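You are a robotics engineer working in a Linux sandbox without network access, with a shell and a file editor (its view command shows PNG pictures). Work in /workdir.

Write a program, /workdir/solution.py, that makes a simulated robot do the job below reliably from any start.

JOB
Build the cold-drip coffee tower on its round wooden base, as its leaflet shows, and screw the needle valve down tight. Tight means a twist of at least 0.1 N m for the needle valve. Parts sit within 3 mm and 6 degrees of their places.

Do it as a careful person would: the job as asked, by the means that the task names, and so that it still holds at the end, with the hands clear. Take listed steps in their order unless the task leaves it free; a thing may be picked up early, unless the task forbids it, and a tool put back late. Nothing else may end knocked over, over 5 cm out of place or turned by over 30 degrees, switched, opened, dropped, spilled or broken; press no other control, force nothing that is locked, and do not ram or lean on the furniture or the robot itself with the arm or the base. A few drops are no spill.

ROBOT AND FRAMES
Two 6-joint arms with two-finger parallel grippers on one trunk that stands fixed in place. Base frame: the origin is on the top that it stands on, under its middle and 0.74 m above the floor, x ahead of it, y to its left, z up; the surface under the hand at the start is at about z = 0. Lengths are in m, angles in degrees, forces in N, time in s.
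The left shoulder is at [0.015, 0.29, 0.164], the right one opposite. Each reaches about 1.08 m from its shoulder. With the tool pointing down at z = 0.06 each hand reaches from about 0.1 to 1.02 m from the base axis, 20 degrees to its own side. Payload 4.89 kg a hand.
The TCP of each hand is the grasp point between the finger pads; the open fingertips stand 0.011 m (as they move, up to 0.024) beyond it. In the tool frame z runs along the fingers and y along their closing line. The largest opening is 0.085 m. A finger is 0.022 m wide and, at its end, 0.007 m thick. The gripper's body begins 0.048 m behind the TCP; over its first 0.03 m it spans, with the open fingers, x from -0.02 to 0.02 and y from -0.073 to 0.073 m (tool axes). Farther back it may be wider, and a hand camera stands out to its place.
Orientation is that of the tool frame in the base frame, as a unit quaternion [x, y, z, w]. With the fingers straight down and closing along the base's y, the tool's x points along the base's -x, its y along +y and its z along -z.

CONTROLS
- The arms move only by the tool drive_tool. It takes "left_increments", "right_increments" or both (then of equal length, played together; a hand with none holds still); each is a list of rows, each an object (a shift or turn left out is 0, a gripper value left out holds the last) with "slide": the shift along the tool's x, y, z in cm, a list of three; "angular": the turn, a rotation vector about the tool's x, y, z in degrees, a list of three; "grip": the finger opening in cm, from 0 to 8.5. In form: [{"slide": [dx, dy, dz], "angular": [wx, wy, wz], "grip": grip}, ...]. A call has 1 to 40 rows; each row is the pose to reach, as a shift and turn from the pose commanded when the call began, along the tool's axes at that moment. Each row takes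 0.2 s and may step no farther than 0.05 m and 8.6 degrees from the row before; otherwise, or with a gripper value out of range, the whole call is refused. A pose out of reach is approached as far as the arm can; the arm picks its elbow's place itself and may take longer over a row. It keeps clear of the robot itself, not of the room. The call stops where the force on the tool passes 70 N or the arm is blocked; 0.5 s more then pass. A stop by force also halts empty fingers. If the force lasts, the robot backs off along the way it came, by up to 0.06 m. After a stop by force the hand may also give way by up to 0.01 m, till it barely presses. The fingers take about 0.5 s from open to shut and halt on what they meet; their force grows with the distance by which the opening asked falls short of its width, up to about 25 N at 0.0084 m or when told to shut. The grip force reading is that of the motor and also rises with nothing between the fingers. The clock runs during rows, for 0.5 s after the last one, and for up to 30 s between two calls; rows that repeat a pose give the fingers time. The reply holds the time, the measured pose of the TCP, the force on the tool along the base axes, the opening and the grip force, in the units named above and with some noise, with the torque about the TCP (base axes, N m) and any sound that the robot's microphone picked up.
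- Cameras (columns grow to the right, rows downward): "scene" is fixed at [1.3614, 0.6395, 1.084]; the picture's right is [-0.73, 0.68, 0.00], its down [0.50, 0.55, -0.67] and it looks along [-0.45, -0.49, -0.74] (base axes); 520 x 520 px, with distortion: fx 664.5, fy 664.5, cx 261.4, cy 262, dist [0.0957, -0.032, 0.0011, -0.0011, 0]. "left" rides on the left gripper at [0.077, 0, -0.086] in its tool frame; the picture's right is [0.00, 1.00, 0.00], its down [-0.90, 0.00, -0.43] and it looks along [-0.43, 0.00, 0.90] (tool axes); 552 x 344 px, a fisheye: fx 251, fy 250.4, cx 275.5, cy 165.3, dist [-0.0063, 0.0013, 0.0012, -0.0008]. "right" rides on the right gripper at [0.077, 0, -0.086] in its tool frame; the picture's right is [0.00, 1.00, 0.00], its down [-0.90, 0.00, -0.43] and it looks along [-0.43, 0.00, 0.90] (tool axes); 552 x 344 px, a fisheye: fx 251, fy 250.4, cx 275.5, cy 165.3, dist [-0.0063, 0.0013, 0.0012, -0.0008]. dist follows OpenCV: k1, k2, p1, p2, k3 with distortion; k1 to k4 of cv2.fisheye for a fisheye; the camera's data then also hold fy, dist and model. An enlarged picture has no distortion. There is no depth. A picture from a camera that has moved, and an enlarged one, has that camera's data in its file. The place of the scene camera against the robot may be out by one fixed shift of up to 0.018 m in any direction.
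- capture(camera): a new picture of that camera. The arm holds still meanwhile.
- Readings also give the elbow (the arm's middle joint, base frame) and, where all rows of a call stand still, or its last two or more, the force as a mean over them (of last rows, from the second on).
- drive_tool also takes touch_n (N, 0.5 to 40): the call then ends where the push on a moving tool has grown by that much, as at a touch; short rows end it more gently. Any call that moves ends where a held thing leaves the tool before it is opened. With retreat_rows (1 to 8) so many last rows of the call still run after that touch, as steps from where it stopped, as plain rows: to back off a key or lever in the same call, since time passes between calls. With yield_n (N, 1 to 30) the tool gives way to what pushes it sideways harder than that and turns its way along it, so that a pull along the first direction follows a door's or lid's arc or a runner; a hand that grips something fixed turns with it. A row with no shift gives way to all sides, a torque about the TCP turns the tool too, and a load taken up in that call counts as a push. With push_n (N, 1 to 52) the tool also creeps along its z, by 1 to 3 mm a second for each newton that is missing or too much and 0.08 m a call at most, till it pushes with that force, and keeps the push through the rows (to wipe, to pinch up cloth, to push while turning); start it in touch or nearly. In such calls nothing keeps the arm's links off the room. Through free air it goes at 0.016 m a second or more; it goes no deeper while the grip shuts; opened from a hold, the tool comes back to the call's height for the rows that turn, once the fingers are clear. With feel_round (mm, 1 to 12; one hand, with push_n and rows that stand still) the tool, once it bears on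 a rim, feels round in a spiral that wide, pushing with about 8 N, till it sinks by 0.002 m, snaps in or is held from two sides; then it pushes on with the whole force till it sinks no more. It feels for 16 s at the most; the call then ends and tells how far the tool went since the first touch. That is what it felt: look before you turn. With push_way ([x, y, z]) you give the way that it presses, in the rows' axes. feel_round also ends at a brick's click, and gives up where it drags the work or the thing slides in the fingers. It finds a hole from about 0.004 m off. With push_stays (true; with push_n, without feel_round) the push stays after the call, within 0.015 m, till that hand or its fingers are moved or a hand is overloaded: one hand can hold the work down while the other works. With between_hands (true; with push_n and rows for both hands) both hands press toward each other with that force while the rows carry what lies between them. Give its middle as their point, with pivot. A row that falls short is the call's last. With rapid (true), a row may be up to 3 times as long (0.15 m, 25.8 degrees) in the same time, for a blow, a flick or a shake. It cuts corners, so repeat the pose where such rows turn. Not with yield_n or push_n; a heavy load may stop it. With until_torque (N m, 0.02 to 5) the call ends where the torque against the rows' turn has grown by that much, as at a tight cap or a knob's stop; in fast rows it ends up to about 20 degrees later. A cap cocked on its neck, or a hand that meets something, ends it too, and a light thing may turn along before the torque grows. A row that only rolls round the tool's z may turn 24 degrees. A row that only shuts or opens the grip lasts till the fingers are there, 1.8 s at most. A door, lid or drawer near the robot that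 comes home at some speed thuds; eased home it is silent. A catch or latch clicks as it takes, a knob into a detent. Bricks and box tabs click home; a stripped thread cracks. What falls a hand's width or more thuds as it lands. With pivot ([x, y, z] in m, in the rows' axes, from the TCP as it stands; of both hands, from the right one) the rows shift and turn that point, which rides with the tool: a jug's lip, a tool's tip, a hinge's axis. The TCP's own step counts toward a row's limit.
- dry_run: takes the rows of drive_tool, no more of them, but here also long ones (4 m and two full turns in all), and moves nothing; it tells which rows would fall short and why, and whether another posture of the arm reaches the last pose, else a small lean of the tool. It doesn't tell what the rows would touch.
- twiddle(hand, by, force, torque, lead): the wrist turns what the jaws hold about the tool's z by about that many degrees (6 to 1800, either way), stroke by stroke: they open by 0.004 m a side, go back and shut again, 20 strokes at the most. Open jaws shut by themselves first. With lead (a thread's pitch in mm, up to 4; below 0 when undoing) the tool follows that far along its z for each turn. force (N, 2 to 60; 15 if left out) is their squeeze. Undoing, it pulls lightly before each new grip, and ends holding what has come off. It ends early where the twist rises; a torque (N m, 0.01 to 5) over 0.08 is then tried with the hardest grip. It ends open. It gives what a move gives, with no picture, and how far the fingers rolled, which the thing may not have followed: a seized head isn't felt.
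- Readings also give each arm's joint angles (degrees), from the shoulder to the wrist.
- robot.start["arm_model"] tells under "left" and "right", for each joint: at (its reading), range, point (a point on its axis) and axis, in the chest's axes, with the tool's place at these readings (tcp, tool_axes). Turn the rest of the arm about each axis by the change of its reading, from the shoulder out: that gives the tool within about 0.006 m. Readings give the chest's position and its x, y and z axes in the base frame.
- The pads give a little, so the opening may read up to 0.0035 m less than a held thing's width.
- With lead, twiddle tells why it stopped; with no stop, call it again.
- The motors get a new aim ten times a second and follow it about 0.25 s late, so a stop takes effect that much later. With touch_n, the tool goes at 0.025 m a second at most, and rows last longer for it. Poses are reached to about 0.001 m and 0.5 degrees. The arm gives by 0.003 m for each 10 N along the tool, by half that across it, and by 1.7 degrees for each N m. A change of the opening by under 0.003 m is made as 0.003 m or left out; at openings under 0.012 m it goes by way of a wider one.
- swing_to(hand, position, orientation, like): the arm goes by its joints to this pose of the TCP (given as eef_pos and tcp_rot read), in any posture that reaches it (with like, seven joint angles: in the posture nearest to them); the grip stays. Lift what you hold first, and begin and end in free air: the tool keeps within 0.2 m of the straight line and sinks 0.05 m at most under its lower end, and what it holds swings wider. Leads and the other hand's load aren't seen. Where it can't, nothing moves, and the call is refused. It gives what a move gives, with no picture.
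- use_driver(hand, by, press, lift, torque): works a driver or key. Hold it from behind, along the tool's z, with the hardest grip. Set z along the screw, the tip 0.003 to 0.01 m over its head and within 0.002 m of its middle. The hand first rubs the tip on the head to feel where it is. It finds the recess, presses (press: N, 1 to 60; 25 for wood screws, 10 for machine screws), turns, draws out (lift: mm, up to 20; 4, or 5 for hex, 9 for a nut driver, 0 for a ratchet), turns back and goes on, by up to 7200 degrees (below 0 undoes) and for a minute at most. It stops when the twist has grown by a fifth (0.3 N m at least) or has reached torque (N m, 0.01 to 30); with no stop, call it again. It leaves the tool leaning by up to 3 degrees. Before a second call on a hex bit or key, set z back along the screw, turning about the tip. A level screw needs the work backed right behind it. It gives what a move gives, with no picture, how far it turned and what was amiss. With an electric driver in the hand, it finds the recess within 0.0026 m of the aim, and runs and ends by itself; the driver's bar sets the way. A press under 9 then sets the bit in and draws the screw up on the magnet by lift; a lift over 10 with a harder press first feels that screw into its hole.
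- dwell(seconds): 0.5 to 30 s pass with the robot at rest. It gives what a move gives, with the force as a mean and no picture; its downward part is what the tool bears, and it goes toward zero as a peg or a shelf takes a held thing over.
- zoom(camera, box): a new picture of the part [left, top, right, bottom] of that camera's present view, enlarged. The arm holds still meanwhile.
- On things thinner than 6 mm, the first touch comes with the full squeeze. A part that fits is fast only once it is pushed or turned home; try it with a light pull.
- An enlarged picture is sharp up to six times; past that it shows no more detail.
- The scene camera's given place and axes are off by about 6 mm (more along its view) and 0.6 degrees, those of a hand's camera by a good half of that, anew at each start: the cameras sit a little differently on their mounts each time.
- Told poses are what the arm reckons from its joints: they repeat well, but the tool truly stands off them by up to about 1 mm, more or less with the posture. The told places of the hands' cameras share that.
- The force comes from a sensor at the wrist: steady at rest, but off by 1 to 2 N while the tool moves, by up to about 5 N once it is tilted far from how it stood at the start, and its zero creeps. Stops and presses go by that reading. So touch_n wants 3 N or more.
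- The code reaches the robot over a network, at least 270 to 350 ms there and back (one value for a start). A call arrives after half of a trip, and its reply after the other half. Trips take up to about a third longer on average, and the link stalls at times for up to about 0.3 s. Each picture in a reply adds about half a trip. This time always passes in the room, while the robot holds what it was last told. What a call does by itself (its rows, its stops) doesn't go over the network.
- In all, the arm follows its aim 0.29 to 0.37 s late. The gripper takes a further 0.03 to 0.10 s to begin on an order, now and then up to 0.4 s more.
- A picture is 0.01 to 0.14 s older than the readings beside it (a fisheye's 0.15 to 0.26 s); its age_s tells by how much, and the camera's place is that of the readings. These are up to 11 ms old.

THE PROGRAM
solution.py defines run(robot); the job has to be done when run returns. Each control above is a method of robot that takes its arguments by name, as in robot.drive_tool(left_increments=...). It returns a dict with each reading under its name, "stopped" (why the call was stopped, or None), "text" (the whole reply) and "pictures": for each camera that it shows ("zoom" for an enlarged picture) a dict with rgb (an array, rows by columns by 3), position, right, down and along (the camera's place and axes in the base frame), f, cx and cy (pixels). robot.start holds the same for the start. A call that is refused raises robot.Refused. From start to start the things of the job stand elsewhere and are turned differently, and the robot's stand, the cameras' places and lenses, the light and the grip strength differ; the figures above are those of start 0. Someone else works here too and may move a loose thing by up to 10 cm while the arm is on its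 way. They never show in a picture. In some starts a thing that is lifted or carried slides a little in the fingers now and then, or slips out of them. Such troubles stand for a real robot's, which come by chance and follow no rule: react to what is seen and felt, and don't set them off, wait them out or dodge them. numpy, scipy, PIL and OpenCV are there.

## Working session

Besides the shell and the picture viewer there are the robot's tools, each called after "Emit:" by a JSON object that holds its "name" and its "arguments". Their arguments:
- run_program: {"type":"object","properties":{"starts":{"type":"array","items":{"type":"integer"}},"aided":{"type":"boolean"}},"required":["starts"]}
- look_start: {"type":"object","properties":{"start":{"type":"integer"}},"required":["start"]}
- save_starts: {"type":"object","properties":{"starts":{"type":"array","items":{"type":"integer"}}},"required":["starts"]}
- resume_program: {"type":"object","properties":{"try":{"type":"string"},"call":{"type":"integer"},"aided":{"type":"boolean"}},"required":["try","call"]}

Start 0 reads:
time: 0.0
left_eef_pos: [0.5503, 0.1088, 0.3149]
left_tcp_rot: [0.0, 1.0, 0.0, 0.0]
left_contact_force: [0.0, 0.0, 0.0]
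left_moment: [0.0, 0.0, 0.0]
left_grip_width: 0.0853
left_gripper_force: 0.1
left_joint angles: [19.1, 10.0, 0.0, 83.7, 93.8, 90.0, 19.1]
left_elbow: [0.1268, 0.3893, 0.5831]
right_eef_pos: [0.523, -0.343, 0.3119]
right_tcp_rot: [0.0, 1.0, 0.0, 0.0]
right_contact_force: [0.0, 0.0, 0.0]
right_moment: [0.0, 0.0, 0.0]
right_grip_width: 0.0853
right_gripper_force: 0.2
right_joint angles: [-7.2, -5.6, 0.0, 100.4, 94.9, 90.0, -7.2]
right_elbow: [0.0199, -0.4081, 0.5871]
chest position: [-0.0, 0.0001, 0.1641]
chest axes: [[1.0, 0.0004, 0.0], [-0.0004, 1.0, 0.0], [0.0, 0.0, 1.0]]
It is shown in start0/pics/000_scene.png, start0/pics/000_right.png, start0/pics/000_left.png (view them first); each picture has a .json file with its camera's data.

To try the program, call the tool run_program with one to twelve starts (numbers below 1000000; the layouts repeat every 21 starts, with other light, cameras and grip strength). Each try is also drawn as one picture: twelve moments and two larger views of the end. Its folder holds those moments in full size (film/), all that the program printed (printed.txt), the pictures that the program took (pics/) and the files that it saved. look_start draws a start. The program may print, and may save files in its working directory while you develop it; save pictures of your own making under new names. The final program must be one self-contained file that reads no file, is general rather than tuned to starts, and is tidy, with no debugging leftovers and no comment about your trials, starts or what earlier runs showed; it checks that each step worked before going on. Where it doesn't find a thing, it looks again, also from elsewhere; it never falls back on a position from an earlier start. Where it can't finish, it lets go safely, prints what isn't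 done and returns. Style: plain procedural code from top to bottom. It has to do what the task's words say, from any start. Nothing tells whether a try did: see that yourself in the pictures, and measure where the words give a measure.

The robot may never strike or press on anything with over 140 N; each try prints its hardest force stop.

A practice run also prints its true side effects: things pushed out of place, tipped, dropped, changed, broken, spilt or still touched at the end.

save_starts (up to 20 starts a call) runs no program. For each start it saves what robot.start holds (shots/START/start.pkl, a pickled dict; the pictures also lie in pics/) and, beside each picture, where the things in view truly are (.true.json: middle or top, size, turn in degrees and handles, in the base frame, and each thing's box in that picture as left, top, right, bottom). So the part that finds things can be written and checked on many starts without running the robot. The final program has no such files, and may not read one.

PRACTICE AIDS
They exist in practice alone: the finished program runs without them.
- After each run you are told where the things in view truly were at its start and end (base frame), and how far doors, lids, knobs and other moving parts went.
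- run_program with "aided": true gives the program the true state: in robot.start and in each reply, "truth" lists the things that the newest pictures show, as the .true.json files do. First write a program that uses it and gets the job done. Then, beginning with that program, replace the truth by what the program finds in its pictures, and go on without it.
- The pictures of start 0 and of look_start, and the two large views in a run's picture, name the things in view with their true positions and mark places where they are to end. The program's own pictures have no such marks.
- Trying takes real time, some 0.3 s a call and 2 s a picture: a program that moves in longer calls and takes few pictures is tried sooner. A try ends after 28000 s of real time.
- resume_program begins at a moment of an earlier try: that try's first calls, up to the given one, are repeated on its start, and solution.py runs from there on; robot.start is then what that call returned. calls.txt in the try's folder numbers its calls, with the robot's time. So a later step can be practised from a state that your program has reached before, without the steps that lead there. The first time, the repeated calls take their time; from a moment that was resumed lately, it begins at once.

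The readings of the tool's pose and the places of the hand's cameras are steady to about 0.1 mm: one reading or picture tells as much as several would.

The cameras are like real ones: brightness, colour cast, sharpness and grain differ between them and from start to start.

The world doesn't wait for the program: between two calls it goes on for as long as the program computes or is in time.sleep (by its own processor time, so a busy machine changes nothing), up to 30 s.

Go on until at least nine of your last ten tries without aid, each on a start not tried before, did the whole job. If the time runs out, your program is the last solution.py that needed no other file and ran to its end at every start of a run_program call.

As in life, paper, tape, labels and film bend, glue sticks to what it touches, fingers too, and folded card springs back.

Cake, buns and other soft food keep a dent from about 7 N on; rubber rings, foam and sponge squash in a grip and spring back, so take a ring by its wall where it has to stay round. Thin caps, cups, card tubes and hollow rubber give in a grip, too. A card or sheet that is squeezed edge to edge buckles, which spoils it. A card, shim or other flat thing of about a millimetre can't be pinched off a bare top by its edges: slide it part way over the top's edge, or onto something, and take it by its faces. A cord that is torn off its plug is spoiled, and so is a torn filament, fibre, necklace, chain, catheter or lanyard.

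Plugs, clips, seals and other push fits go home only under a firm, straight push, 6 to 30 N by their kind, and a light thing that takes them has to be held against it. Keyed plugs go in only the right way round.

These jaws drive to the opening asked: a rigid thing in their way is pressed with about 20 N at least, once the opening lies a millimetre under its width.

```bash
cd /workdir; ls -laR . | head -50; cat start0/pics/*.json; nproc; free -g; python3 --version; pip list 2>/dev/null | head -50
```

```text
.:
total 16
drwxr-xr-x  4 agent agent 4096 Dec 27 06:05 .
drwxr-xr-x 22 root  root  4096 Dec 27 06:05 ..
drwxr-xr-x  2 agent agent 4096 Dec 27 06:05 pics
drwxr-xr-x  3 agent agent 4096 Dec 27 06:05 start0

./pics:
total 8
drwxr-xr-x 2 agent agent 4096 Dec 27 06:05 .
drwxr-xr-x 4 agent agent 4096 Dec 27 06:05 ..

./start0:
total 12
drwxr-xr-x 3 agent agent 4096 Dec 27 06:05 .
drwxr-xr-x 4 agent agent 4096 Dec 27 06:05 ..
drwxr-xr-x 2 agent agent 4096 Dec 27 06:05 pics

./start0/pics:
total 1064
drwxr-xr-x 2 agent agent   4096 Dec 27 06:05 .
drwxr-xr-x 3 agent agent   4096 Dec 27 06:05 ..
-rw-r--r-- 1 agent agent    270 Jan  1  1970 000_left.json
-rw-r--r-- 1 agent agent 307682 Jan  1  1970 000_left.png
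-rw-r--r-- 1 agent agent    273 Jan  1  1970 000_right.json
-rw-r--r-- 1 agent agent 311133 Jan  1  1970 000_right.png
-rw-r--r-- 1 agent agent    272 Jan  1  1970 000_scene.json
-rw-r--r-- 1 agent agent 442678 Jan  1  1970 000_scene.png
{"position": [0.4737, 0.1098, 0.4012], "right": [-0.0027, 1.0, 0.0008], "down": [0.902, 0.0021, 0.4317], "along": [0.4317, 0.0018, -0.902], "f": 251.0, "cx": 275.5, "cy": 165.3, "fy": 250.4, "dist": [-0.0063, 0.0013, 0.0012, -0.0008], "model": "fisheye", "age_s": 0.198}{"position": [0.4456, -0.3435, 0.3986], "right": [-0.0025, 1.0, 0.0012], "down": [0.9022, 0.0018, 0.4315], "along": [0.4315, 0.0022, -0.9022], "f": 251.0, "cx": 275.5, "cy": 165.3, "fy": 250.4, "dist": [-0.0063, 0.0013, 0.0012, -0.0008], "model": "fisheye", "age_s": 0.202}{"position": [1.3614, 0.6395, 1.084], "right": [-0.7346, 0.6785, 0.0], "down": [0.5037, 0.5453, -0.67], "along": [-0.4546, -0.4921, -0.7424], "f": 664.5, "cx": 261.4, "cy": 262.0, "fy": 664.5, "dist": [0.0957, -0.032, 0.0011, -0.0011, 0], "model": "radial", "age_s": 0.08}2
               total        used        free      shared  buff/cache   available
Mem:               3           0           3           0           0           3
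Swap:              0           0           0
Python 3.13.15
```

View /workdir/start0/pics/000_scene.png

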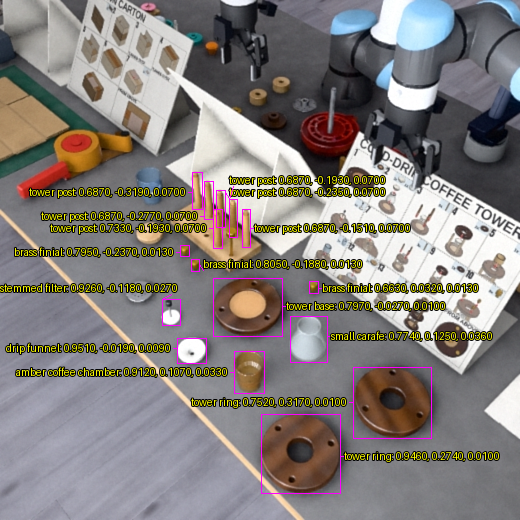

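View /workdir/start0/pics/000_right.png

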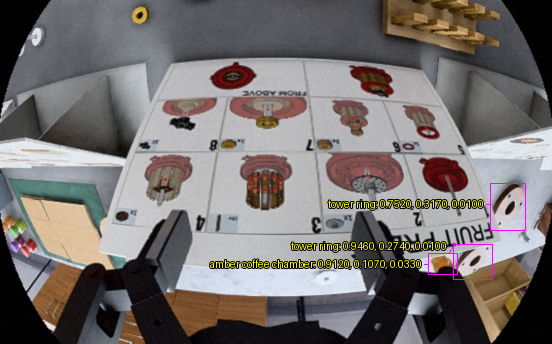

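View /workdir/start0/pics/000_left.png

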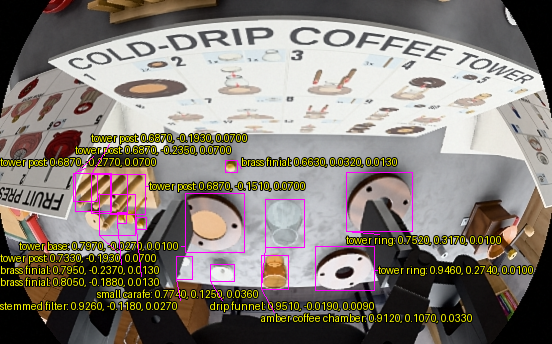

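Emit:
{"name": "save_starts", "arguments": {"starts": [0,1,2,3,4,5,6,7,8,9,10,11,12,13,14,15,16,17,18,19]}}

```text
shots/0: start.pkl, pics/000_scene.true.json, pics/000_right.true.json, pics/000_left.true.json
shots/1: start.pkl, pics/000_scene.true.json, pics/000_right.true.json, pics/000_left.true.json
shots/2: start.pkl, pics/000_scene.true.json, pics/000_right.true.json, pics/000_left.true.json
shots/3: start.pkl, pics/000_scene.true.json, pics/000_right.true.json, pics/000_left.true.json
shots/4: start.pkl, pics/000_scene.true.json, pics/000_right.true.json, pics/000_left.true.json
shots/5: start.pkl, pics/000_scene.true.json, pics/000_right.true.json, pics/000_left.true.json
shots/6: start.pkl, pics/000_scene.true.json, pics/000_right.true.json, pics/000_left.true.json
shots/7: start.pkl, pics/000_scene.true.json, pics/000_right.true.json, pics/000_left.true.json
shots/8: start.pkl, pics/000_scene.true.json, pics/000_right.true.json, pics/000_left.true.json
shots/9: start.pkl, pics/000_scene.true.json, pics/000_right.true.json, pics/000_left.true.json
shots/10: start.pkl, pics/000_scene.true.json, pics/000_right.true.json, pics/000_left.true.json
shots/11: start.pkl, pics/000_scene.true.json, pics/000_right.true.json, pics/000_left.true.json
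shots/12: start.pkl, pics/000_scene.true.json, pics/000_right.true.json, pics/000_left.true.json
shots/13: start.pkl, pics/000_scene.true.json, pics/000_right.true.json, pics/000_left.true.json
shots/14: start.pkl, pics/000_scene.true.json, pics/000_right.true.json, pics/000_left.true.json
shots/15: start.pkl, pics/000_scene.true.json, pics/000_right.true.json, pics/000_left.true.json
shots/16: start.pkl, pics/000_scene.true.json, pics/000_right.true.json, pics/000_left.true.json
shots/17: start.pkl, pics/000_scene.true.json, pics/000_right.true.json, pics/000_left.true.json
shots/18: start.pkl, pics/000_scene.true.json, pics/000_right.true.json, pics/000_left.true.json
shots/19: start.pkl, pics/000_scene.true.json, pics/000_right.true.json, pics/000_left.true.json
```

Emit:
{"name": "look_start", "arguments": {"start": 1}}

```text
time: 0.0
left_eef_pos: [0.6404, 0.3484, 0.2977]
left_tcp_rot: [0.0, 1.0, 0.0, 0.0]
left_contact_force: [0.0, 0.0, 0.0]
left_moment: [0.0, 0.0, 0.0]
left_grip_width: 0.085
left_gripper_force: 0.0
left_joint angles: [-6.2, 10.8, 0.0, 85.4, 96.2, 90.0, -6.2]
left_elbow: [0.14, 0.4218, 0.5821]
right_eef_pos: [0.5452, -0.1316, 0.3184]
right_tcp_rot: [0.0, 1.0, 0.0, 0.0]
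right_contact_force: [0.0, 0.0, 0.0]
right_moment: [0.0, 0.0, 0.0]
right_grip_width: 0.085
right_gripper_force: 0.0
right_joint angles: [17.0, 7.7, 0.0, 85.9, 93.6, 90.0, 17.0]
right_elbow: [0.1119, -0.3969, 0.585]
chest position: [-0.0, 0.0, 0.164]
chest axes: [[1.0, 0.0, 0.0], [0.0, 1.0, 0.0], [0.0, 0.0, 1.0]]
pictures: runs/002_start1/pics/000_scene.png, runs/002_start1/pics/000_right.png, runs/002_start1/pics/000_left.png
```

```bash
cd /workdir; ls -R shots/0 runs; cat shots/0/pics/000_scene.true.json; echo; python3 -c "
import pickle
d=pickle.load(open('shots/0/start.pkl','rb'))
for k,v in d.items():
    if k=='pictures':
        for c,p in v.items(): print(c,{a:(b if a!='rgb' else b.shape) for a,b in p.items()})
    else: print(k,':',v)
"; python3 -c "import numpy, scipy, cv2, PIL; print(numpy.__version__, scipy.__version__, cv2.__version__, PIL.__version__)"; python3 -c "import matplotlib"; python3 -c "import torch"; python3 -c "import sklearn"; python3 -c "import numba"; which gcc g++ cc
```

```text
runs:
002_start1

runs/002_start1:
pics

runs/002_start1/pics:
000_left.json
000_left.png
000_right.json
000_right.png
000_scene.json
000_scene.png

shots/0:
pics
start.pkl

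shots/0/pics:
000_left.json
000_left.png
000_left.true.json
000_right.json
000_right.png
000_right.true.json
000_scene.json
000_scene.png
000_scene.true.json
{"time_s": 0.0, "things": [{"name": "tower base", "centre": [0.797, -0.027, 0.01], "size": [0.14, 0.14, 0.02], "yaw": 4.0, "tilt": 0, "foot_top_z": [0.0, 0.02], "box": [213, 278, 282, 336]}, {"name": "tower post", "centre": [0.733, -0.193, 0.07], "size": [0.015, 0.015, 0.114], "yaw": 90.0, "tilt": 0, "foot_top_z": [0.013, 0.127], "box": [213, 209, 222, 248]}, {"name": "tower post", "centre": [0.687, -0.319, 0.07], "size": [0.015, 0.015, 0.114], "yaw": 90.0, "tilt": 0, "foot_top_z": [0.013, 0.127], "box": [192, 172, 202, 209]}, {"name": "tower post", "centre": [0.687, -0.277, 0.07], "size": [0.015, 0.015, 0.114], "yaw": 90.0, "tilt": 0, "foot_top_z": [0.013, 0.127], "box": [204, 181, 213, 219]}, {"name": "tower post", "centre": [0.687, -0.235, 0.07], "size": [0.015, 0.015, 0.114], "yaw": 90.0, "tilt": 0, "foot_top_z": [0.013, 0.127], "box": [216, 190, 225, 227]}, {"name": "tower post", "centre": [0.687, -0.193, 0.07], "size": [0.015, 0.015, 0.114], "yaw": 90.0, "tilt": 0, "foot_top_z": [0.013, 0.127], "box": [229, 199, 237, 237]}, {"name": "tower post", "centre": [0.687, -0.151, 0.07], "size": [0.015, 0.015, 0.114], "yaw": 90.0, "tilt": 0, "foot_top_z": [0.013, 0.127], "box": [242, 209, 250, 247]}, {"name": "brass finial", "centre": [0.795, -0.237, 0.013], "size": [0.018, 0.018, 0.026], "yaw": 68.0, "tilt": 0, "foot_top_z": [0.0, 0.027], "box": [180, 245, 189, 256]}, {"name": "brass finial", "centre": [0.805, -0.188, 0.013], "size": [0.018, 0.018, 0.026], "yaw": -91.0, "tilt": 0, "foot_top_z": [0.0, 0.027], "box": [191, 259, 199, 271]}, {"name": "brass finial", "centre": [0.663, 0.032, 0.013], "size": [0.018, 0.018,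 0.026], "yaw": -67.0, "tilt": 0, "foot_top_z": [0.0, 0.027], "box": [309, 281, 318, 293]}, {"name": "tower ring", "centre": [0.946, 0.274, 0.01], "size": [0.136, 0.136, 0.02], "yaw": 180.0, "tilt": 0, "foot_top_z": [0.0, 0.02], "box": [261, 414, 340, 493]}, {"name": "tower ring", "centre": [0.752, 0.317, 0.01], "size": [0.136, 0.136, 0.02], "yaw": -111.0, "tilt": 0, "foot_top_z": [0.0, 0.02], "box": [353, 367, 431, 438]}, {"name": "small carafe", "centre": [0.774, 0.125, 0.036], "size": [0.072, 0.072, 0.072], "yaw": 106.0, "tilt": 0, "foot_top_z": [0.0, 0.072], "box": [290, 316, 327, 362]}, {"name": "drip funnel", "centre": [0.951, -0.019, 0.009], "size": [0.054, 0.054, 0.017], "yaw": -165.0, "tilt": 0, "foot_top_z": [0.0, 0.017], "box": [177, 338, 206, 363]}, {"name": "amber coffee chamber", "centre": [0.912, 0.107, 0.033], "size": [0.055, 0.055, 0.066], "yaw": -37.0, "tilt": 0, "foot_top_z": [0.0, 0.066], "box": [234, 351, 264, 393]}, {"name": "stemmed filter", "centre": [0.926, -0.118, 0.027], "size": [0.037, 0.037, 0.054], "yaw": 155.0, "tilt": 0, "foot_top_z": [0.0, 0.054], "box": [162, 299, 180, 325]}]}
stopped : None
text : time: 0.0
left_eef_pos: [0.5503, 0.1088, 0.3149]
left_tcp_rot: [0.0, 1.0, 0.0, 0.0]
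left_contact_force: [0.0, 0.0, 0.0]
left_moment: [0.0, 0.0, 0.0]
left_grip_width: 0.0853
left_gripper_force: 0.1
left_joint angles: [19.1, 10.0, 0.0, 83.7, 93.8, 90.0, 19.1]
left_elbow: [0.1268, 0.3893, 0.5831]
right_eef_pos: [0.523, -0.343, 0.3119]
right_tcp_rot: [0.0, 1.0, 0.0, 0.0]
right_contact_force: [0.0, 0.0, 0.0]
right_moment: [0.0, 0.0, 0.0]
right_grip_width: 0.0853
right_gripper_force: 0.2
right_joint angles: [-7.2, -5.6, 0.0, 100.4, 94.9, 90.0, -7.2]
right_elbow: [0.0199, -0.4081, 0.5871]
chest position: [-0.0, 0.0001, 0.1641]
chest axes: [[1.0, 0.0004, 0.0], [-0.0004, 1.0, 0.0], [0.0, 0.0, 1.0]]
time : 0.0
left_eef_pos : [0.5503, 0.1088, 0.3149]
left_tcp_rot : [0.0, 1.0, 0.0, 0.0]
left_contact_force : [0.0, 0.0, 0.0]
left_moment : [0.0, 0.0, 0.0]
left_grip_width : 0.0853
left_gripper_force : 0.1
left_joint angles : [19.1, 10.0, 0.0, 83.7, 93.8, 90.0, 19.1]
left_elbow : [0.1268, 0.3893, 0.5831]
right_eef_pos : [0.523, -0.343, 0.3119]
right_tcp_rot : [0.0, 1.0, 0.0, 0.0]
right_contact_force : [0.0, 0.0, 0.0]
right_moment : [0.0, 0.0, 0.0]
right_grip_width : 0.0853
right_gripper_force : 0.2
right_joint angles : [-7.2, -5.6, 0.0, 100.4, 94.9, 90.0, -7.2]
right_elbow : [0.0199, -0.4081, 0.5871]
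chest position : [-0.0, 0.0001, 0.1641]
chest axes : [[1.0, 0.0004, 0.0], [-0.0004, 1.0, 0.0], [0.0, 0.0, 1.0]]
scene {'position': array([1.3614, 0.6395, 1.084 ]), 'right': array([-0.7346,  0.6785,  0.    ]), 'down': array([ 0.5037,  0.5453, -0.67  ]), 'along': array([-0.4546, -0.4921, -0.7424]), 'f': 664.5, 'cx': 261.4, 'cy': 262.0, 'fy': 664.5, 'dist': array([ 0.0957, -0.032 ,  0.0011, -0.0011,  0.    ]), 'model': 'radial', 'age_s': 0.08, 'rgb': (520, 520, 3)}
right {'position': array([ 0.4456, -0.3435,  0.3986]), 'right': array([-0.0025,  1.    ,  0.0012]), 'down': array([0.9022, 0.0018, 0.4315]), 'along': array([ 0.4315,  0.0022, -0.9022]), 'f': 251.0, 'cx': 275.5, 'cy': 165.3, 'fy': 250.4, 'dist': array([-0.0063,  0.0013,  0.0012, -0.0008]), 'model': 'fisheye', 'age_s': 0.202, 'rgb': (344, 552, 3)}
left {'position': array([0.4737, 0.1098, 0.4012]), 'right': array([-2.7e-03,  1.0e+00,  8.0e-04]), 'down': array([0.902 , 0.0021, 0.4317]), 'along': array([ 0.4317,  0.0018, -0.902 ]), 'f': 251.0, 'cx': 275.5, 'cy': 165.3, 'fy': 250.4, 'dist': array([-0.0063,  0.0013,  0.0012, -0.0008]), 'model': 'fisheye', 'age_s': 0.198, 'rgb': (344, 552, 3)}
arm_model : {'left': {'at': [19.08, 10.03, 0.0, 83.73, 93.79, 89.99, 19.09], 'range': [[-170.0, 170.0], [-95.0, 112.0], [0.0, 0.0], [2.0, 164.0], [-66.0, 273.0], [-170.0, 170.0], [-175.0, 175.0]], 'point': [[0.06, 0.42, 0.0], [0.0149, 0.2896, 0.0], [0.0149, 0.2896, 0.0], [0.1276, 0.3892, 0.4185], [0.4973, 0.2613, 0.3929], [0.4558, 0.1413, 0.3929], [0.5504, 0.1086, 0.293]], 'axis': [[0.0, 0.0, -1.0], [0.3269, 0.9451, 0.0], [0.0, 0.0, 0.0], [0.3269, 0.9451, 0.0], [-0.3269, -0.9451, 0.0], [0.9451, -0.3269, 0.0007], [-0.0006, 0.0004, 1.0]], 'slides': [False, False, False, False, False, False, False], 'tcp': [0.5505, 0.1085, 0.1509], 'tool_axes':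 [[-1.0, -0.0003, -0.0006], [-0.0003, 1.0, -0.0004], [0.0006, -0.0004, -1.0]]}, 'right': {'at': [-7.15, -5.57, 0.0, 100.44, 94.89, 90.0, -7.17], 'range': [[-170.0, 170.0], [-95.0, 112.0], [0.0, 0.0], [2.0, 164.0], [-66.0, 273.0], [-170.0, 170.0], [-175.0, 175.0]], 'point': [[0.06, -0.42, 0.0], [0.0772, -0.2831, 0.0], [0.0772, -0.2831, 0.0], [0.02, -0.4079, 0.423], [0.4075, -0.4566, 0.3898], [0.4233, -0.3306, 0.3898], [0.5226, -0.343, 0.2898]], 'axis': [[0.0, 0.0, 1.0], [0.1245, 0.9922, 0.0], [0.0, 0.0, 0.0], [0.1245, 0.9922, 0.0], [-0.1245, -0.9922, 0.0], [-0.9922, 0.1245, -0.0003], [0.0003, 0.0, -1.0]], 'slides': [False, False, False, False, False, False, False], 'tcp': [0.5226, -0.343, 0.1477], 'tool_axes': [[-1.0, -0.0002, -0.0003], [-0.0002, 1.0, 0.0], [0.0003, 0.0, -1.0]]}}
2.3.5 1.16.1 4.12.0 12.3.0Traceback (most recent call last):
  File "<string>", line 1, in <module>
    import matplotlib
ModuleNotFoundError: No module named 'matplotlib'
Traceback (most recent call last):
  File "<string>", line 1, in <module>
    import torch
ModuleNotFoundError: No module named 'torch'
Traceback (most recent call last):
  File "<string>", line 1, in <module>
    import sklearn
ModuleNotFoundError: No module named 'sklearn'
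Traceback (most recent call last):
  File "<string>", line 1, in <module>
    import numba
ModuleNotFoundError: No module named 'numba'
which: no gcc in (/usr/local/sbin:/usr/local/bin:/usr/sbin:/usr/bin:/sbin:/bin)
which: no g++ in (/usr/local/sbin:/usr/local/bin:/usr/sbin:/usr/bin:/sbin:/bin)
which: no cc in (/usr/local/sbin:/usr/local/bin:/usr/sbin:/usr/bin:/sbin:/bin)
```

View /workdir/runs/002_start1/pics/000_scene.png

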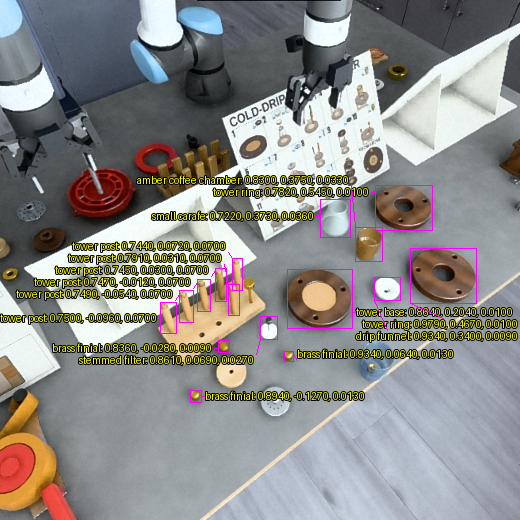

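```bash
cd /workdir; mkdir -p tmp; python3 -c "
from PIL import Image
for g in range(2):
    im=Image.new('RGB',(520*4,520*3))
    for k in range(12):
        s=g*12+k
        if s<20: im.paste(Image.open(f'shots/{s}/pics/000_scene.png'),(520*(k%4),520*(k//4)))
    im.save(f'tmp/m{g}.png')
"
cat > solution.py <<'E'
def run(robot):
    r = robot.zoom(camera="scene", box=[215, 45, 395, 245])
    print(r["text"]); print(r.keys()); print({k:v for k,v in r["pictures"]["zoom"].items() if k!='rgb'}, r["pictures"]["zoom"]["rgb"].shape)
    for b in ([220,90,310,180],[290,50,380,140],[240,150,330,240],[305,110,395,200],[150,240,290,380],[280,170,480,370],[170,310,400,430]):
        robot.zoom(camera="scene", box=b)
E
```

```text
(no output)
```

Emit:
{"name": "run_program", "arguments": {"starts": [1], "aided": true}}

```text
start 1: the program ran to its end; ended at 4 s after 8 calls; force stops 0; side effects: none; picture: runs/003_start1/film.png
truly, at the start (base frame, m): tower base middle [0.864, 0.204, 0.01], turned 102.0 degrees; tower post middle [0.791, 0.031, 0.07], turned 92.0 degrees; tower post middle [0.75, -0.096, 0.07], turned 92.0 degrees; tower post middle [0.749, -0.054, 0.07], turned 92.0 degrees; tower post middle [0.747, -0.012, 0.07], turned 92.0 degrees; tower post middle [0.745, 0.03, 0.07], turned 92.0 degrees; tower post middle [0.744, 0.072, 0.07], turned 92.0 degrees; brass finial middle [0.894, -0.127, 0.013], turned -111.0 degrees; brass finial middle [0.836, -0.028, 0.009], turned -88.0 degrees; brass finial middle [0.934, 0.064, 0.013], turned -129.0 degrees; tower ring middle [0.979, 0.467, 0.01], turned 16.0 degrees; tower ring middle [0.782, 0.545, 0.01], turned 97.0 degrees; small carafe middle [0.722, 0.373, 0.036], turned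 101.0 degrees; drip funnel middle [0.934, 0.34, 0.009], turned 1.0 degrees; amber coffee chamber middle [0.83, 0.375, 0.033], turned 93.0 degrees; stemmed filter middle [0.861, 0.069, 0.027], turned -110.0 degrees
truly, at the end (base frame, m): tower base middle [0.864, 0.204, 0.01], turned 102.0 degrees; tower post middle [0.791, 0.031, 0.07], turned 92.0 degrees; tower post middle [0.75, -0.096, 0.07], turned 92.0 degrees; tower post middle [0.749, -0.054, 0.07], turned 92.0 degrees; tower post middle [0.747, -0.012, 0.07], turned 92.0 degrees; tower post middle [0.745, 0.03, 0.07], turned 92.0 degrees; tower post middle [0.744, 0.072, 0.07], turned 92.0 degrees; brass finial middle [0.894, -0.127, 0.013], turned -111.0 degrees; brass finial middle [0.836, -0.028, 0.009], turned -88.0 degrees; brass finial middle [0.934, 0.064, 0.013], turned -129.0 degrees; tower ring middle [0.979, 0.467, 0.01], turned 16.0 degrees; tower ring middle [0.782, 0.545, 0.01], turned 97.0 degrees; small carafe middle [0.722, 0.373, 0.036], turned 101.0 degrees; drip funnel middle [0.934, 0.34, 0.009], turned 1.0 degrees; amber coffee chamber middle [0.83, 0.375, 0.033], turned 93.0 degrees; stemmed filter middle [0.861, 0.069, 0.027], turned -110.0 degrees
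2.65 times; it has an f, cx and cy of its own
dict_keys(['stopped', 'text', '2.65 times; it has an f, cx and cy of its own', 'truth', 'pictures'])
{'position': array([ 1.2273, -0.1947,  0.8829]), 'right': array([0.5859, 0.8104, 0.    ]), 'down': array([ 0.6612, -0.478 , -0.5782]), 'along': array([-0.4686,  0.3388, -0.8159]), 'f': 1215.4, 'cx': 145.5, 'cy': 564.8, 'age_s': 0.043} (520, 520, 3)
```

View /workdir/tmp/m0.png

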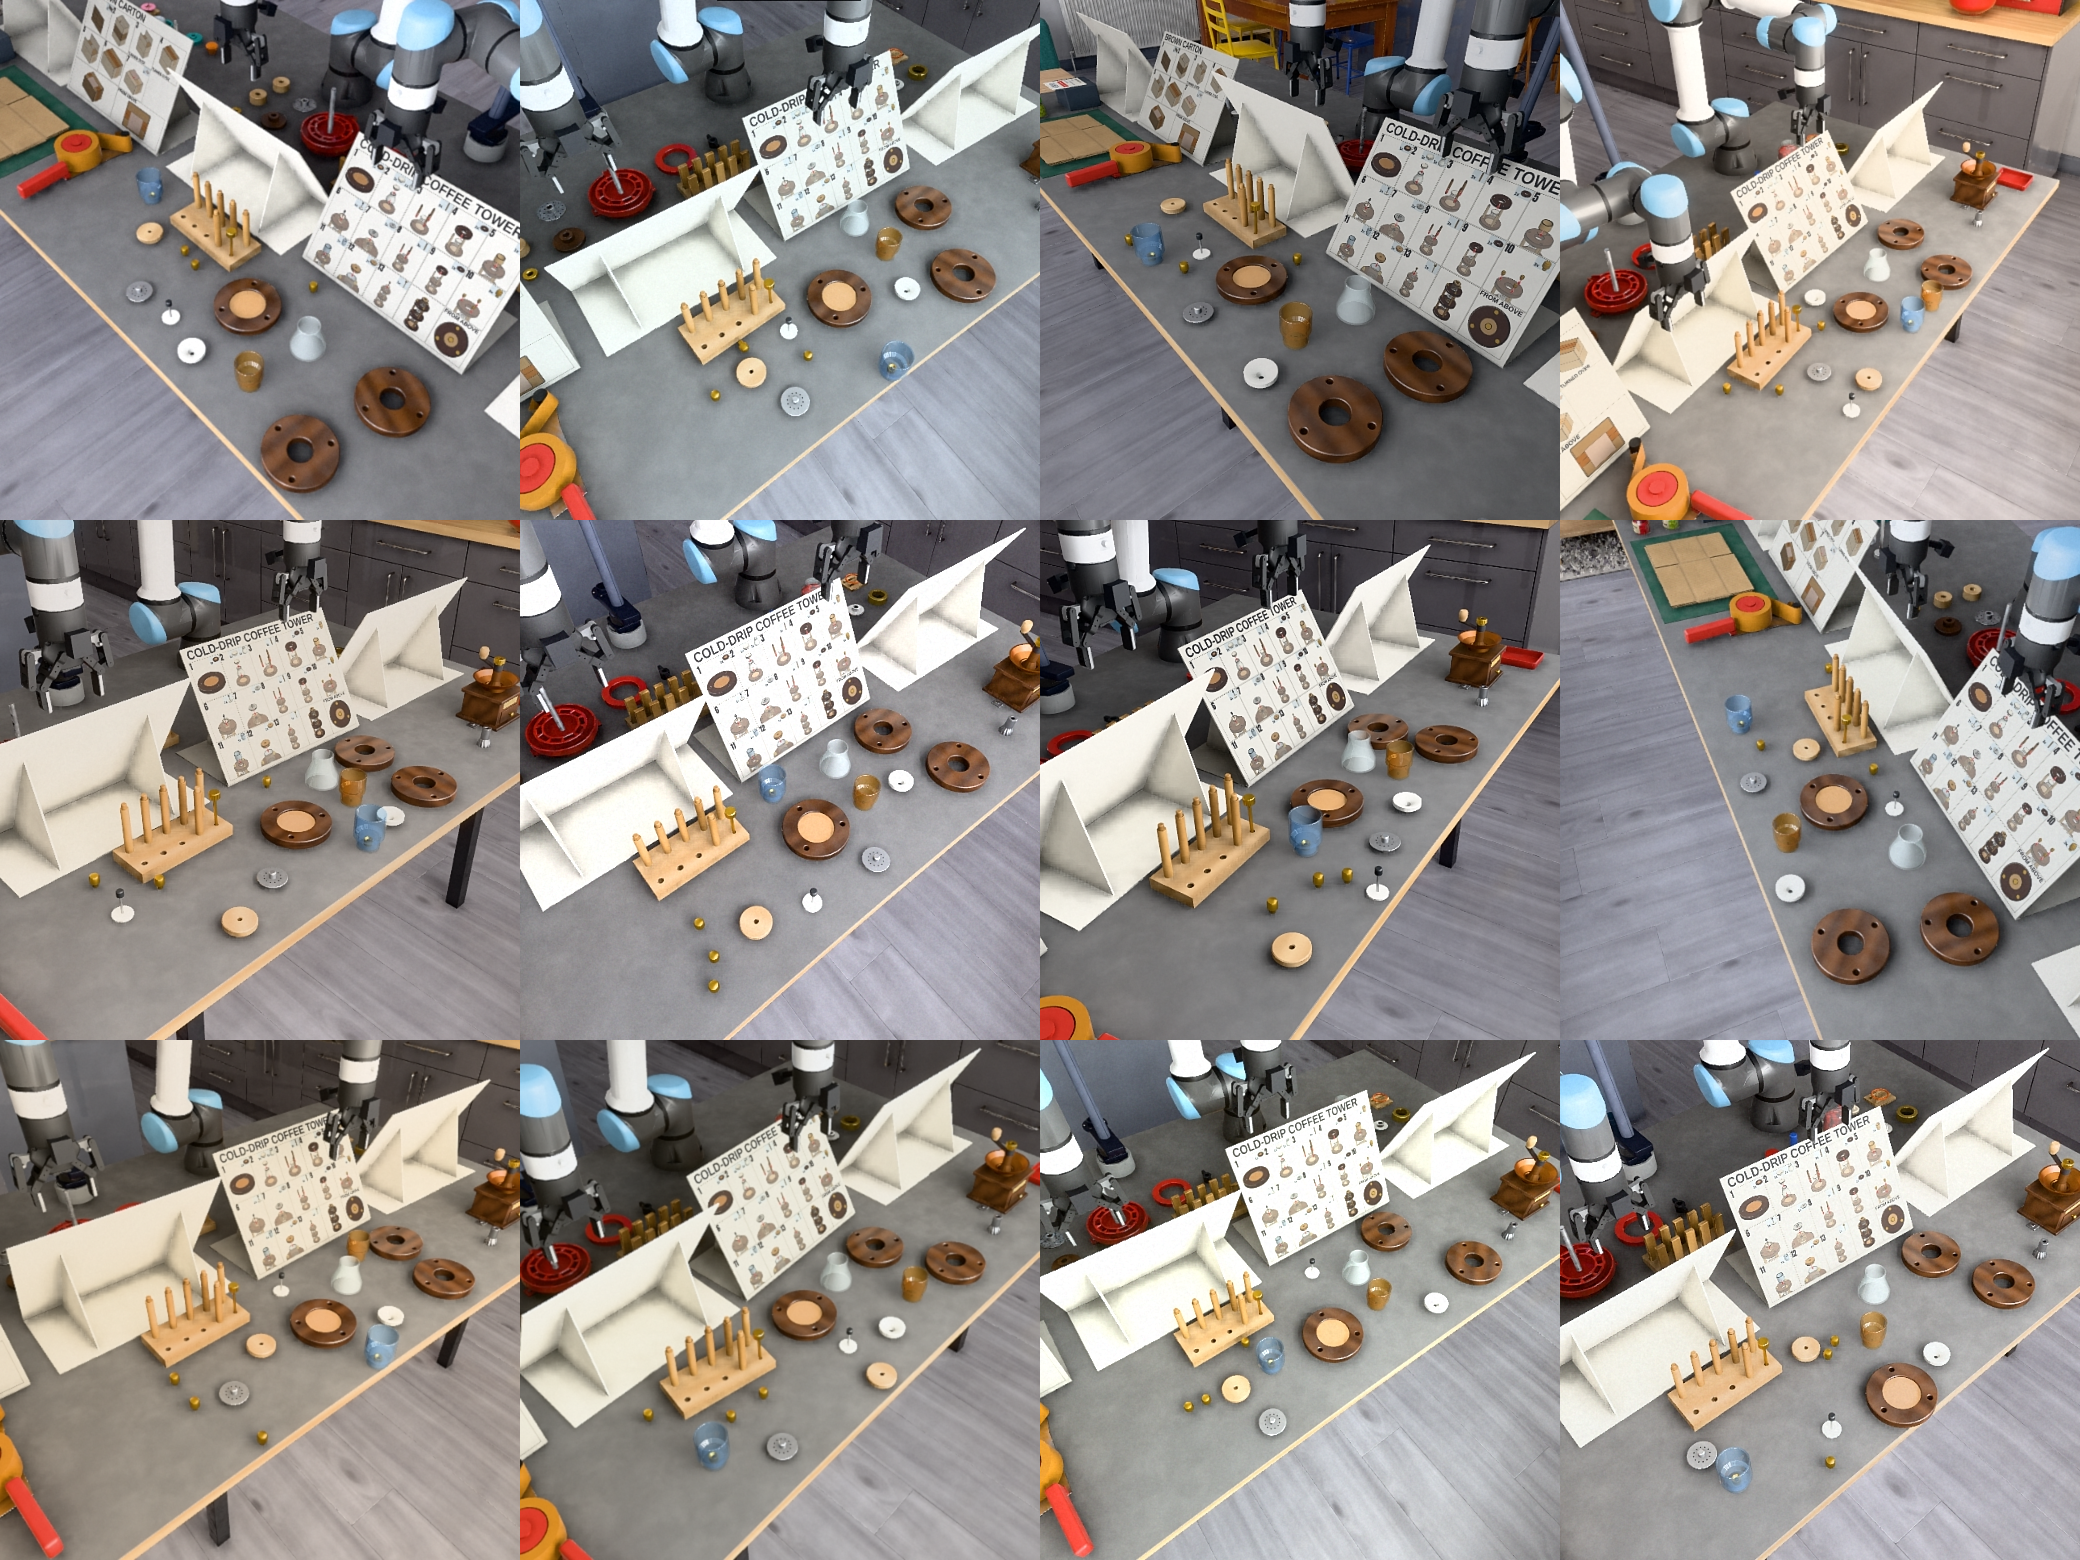

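```bash
cd /workdir; ls -R runs/003_start1; cat runs/003_start1/calls.txt; cat runs/003_start1/printed.txt
```

```text
runs/003_start1:
calls.txt
film
film.png
pics
printed.txt
solution.py

runs/003_start1/film:
00_0s.png
01_0s.png
02_0s.png
03_0s.png
04_0s.png
05_0s.png
06_4s.png
07_4s.png
08_4s.png
09_4s.png
10_4s.png
11_4s.png

runs/003_start1/pics:
000_left.json
000_left.png
000_right.json
000_right.png
000_scene.json
000_scene.png
001_zoom.json
001_zoom.png
002_zoom.json
002_zoom.png
003_zoom.json
003_zoom.png
004_zoom.json
004_zoom.png
005_zoom.json
005_zoom.png
006_zoom.json
006_zoom.png
007_zoom.json
007_zoom.png
008_zoom.json
008_zoom.png
1 0.2 s zoom
2 0.8 s zoom
3 1.4 s zoom
4 1.8 s zoom
5 2.4 s zoom
6 2.8 s zoom
7 3.3 s zoom
8 3.8 s zoom
2.65 times; it has an f, cx and cy of its own
dict_keys(['stopped', 'text', '2.65 times; it has an f, cx and cy of its own', 'truth', 'pictures'])
{'position': array([ 1.2273, -0.1947,  0.8829]), 'right': array([0.5859, 0.8104, 0.    ]), 'down': array([ 0.6612, -0.478 , -0.5782]), 'along': array([-0.4686,  0.3388, -0.8159]), 'f': 1215.4, 'cx': 145.5, 'cy': 564.8, 'age_s': 0.043} (520, 520, 3)
```

View /workdir/runs/003_start1/film.png

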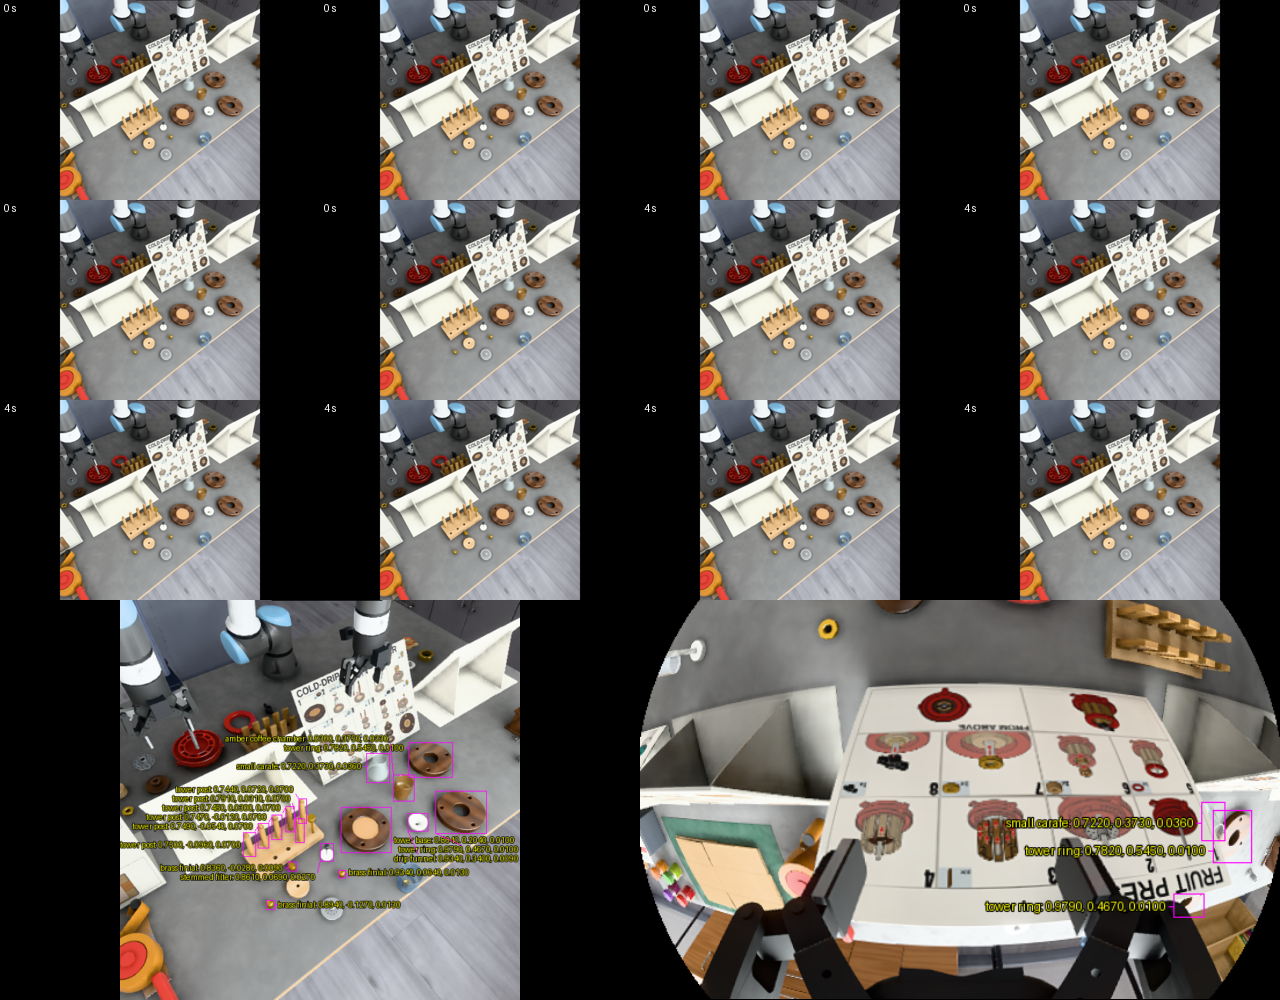

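```bash
cd /workdir; cat > mont.py <<'E'
import sys
from PIL import Image
def mont(out, files, cols=3, scale=1.0):
    ims=[Image.open(f).convert('RGB') for f in files]
    if scale!=1: ims=[i.resize((int(i.width*scale),int(i.height*scale)),Image.LANCZOS) for i in ims]
    w=max(i.width for i in ims); h=max(i.height for i in ims)
    rows=(len(ims)+cols-1)//cols
    im=Image.new('RGB',(w*min(cols,len(ims)),h*rows))
    for k,i in enumerate(ims): im.paste(i,(w*(k%cols),h*(k//cols)))
    im.save(out)
if __name__=='__main__':
    mont(sys.argv[1],sys.argv[4:],int(sys.argv[2]),float(sys.argv[3]))
E
python3 mont.py tmp/a.png 3 1 runs/003_start1/pics/00[1-8]_zoom.png
```

```text
(no output)
```

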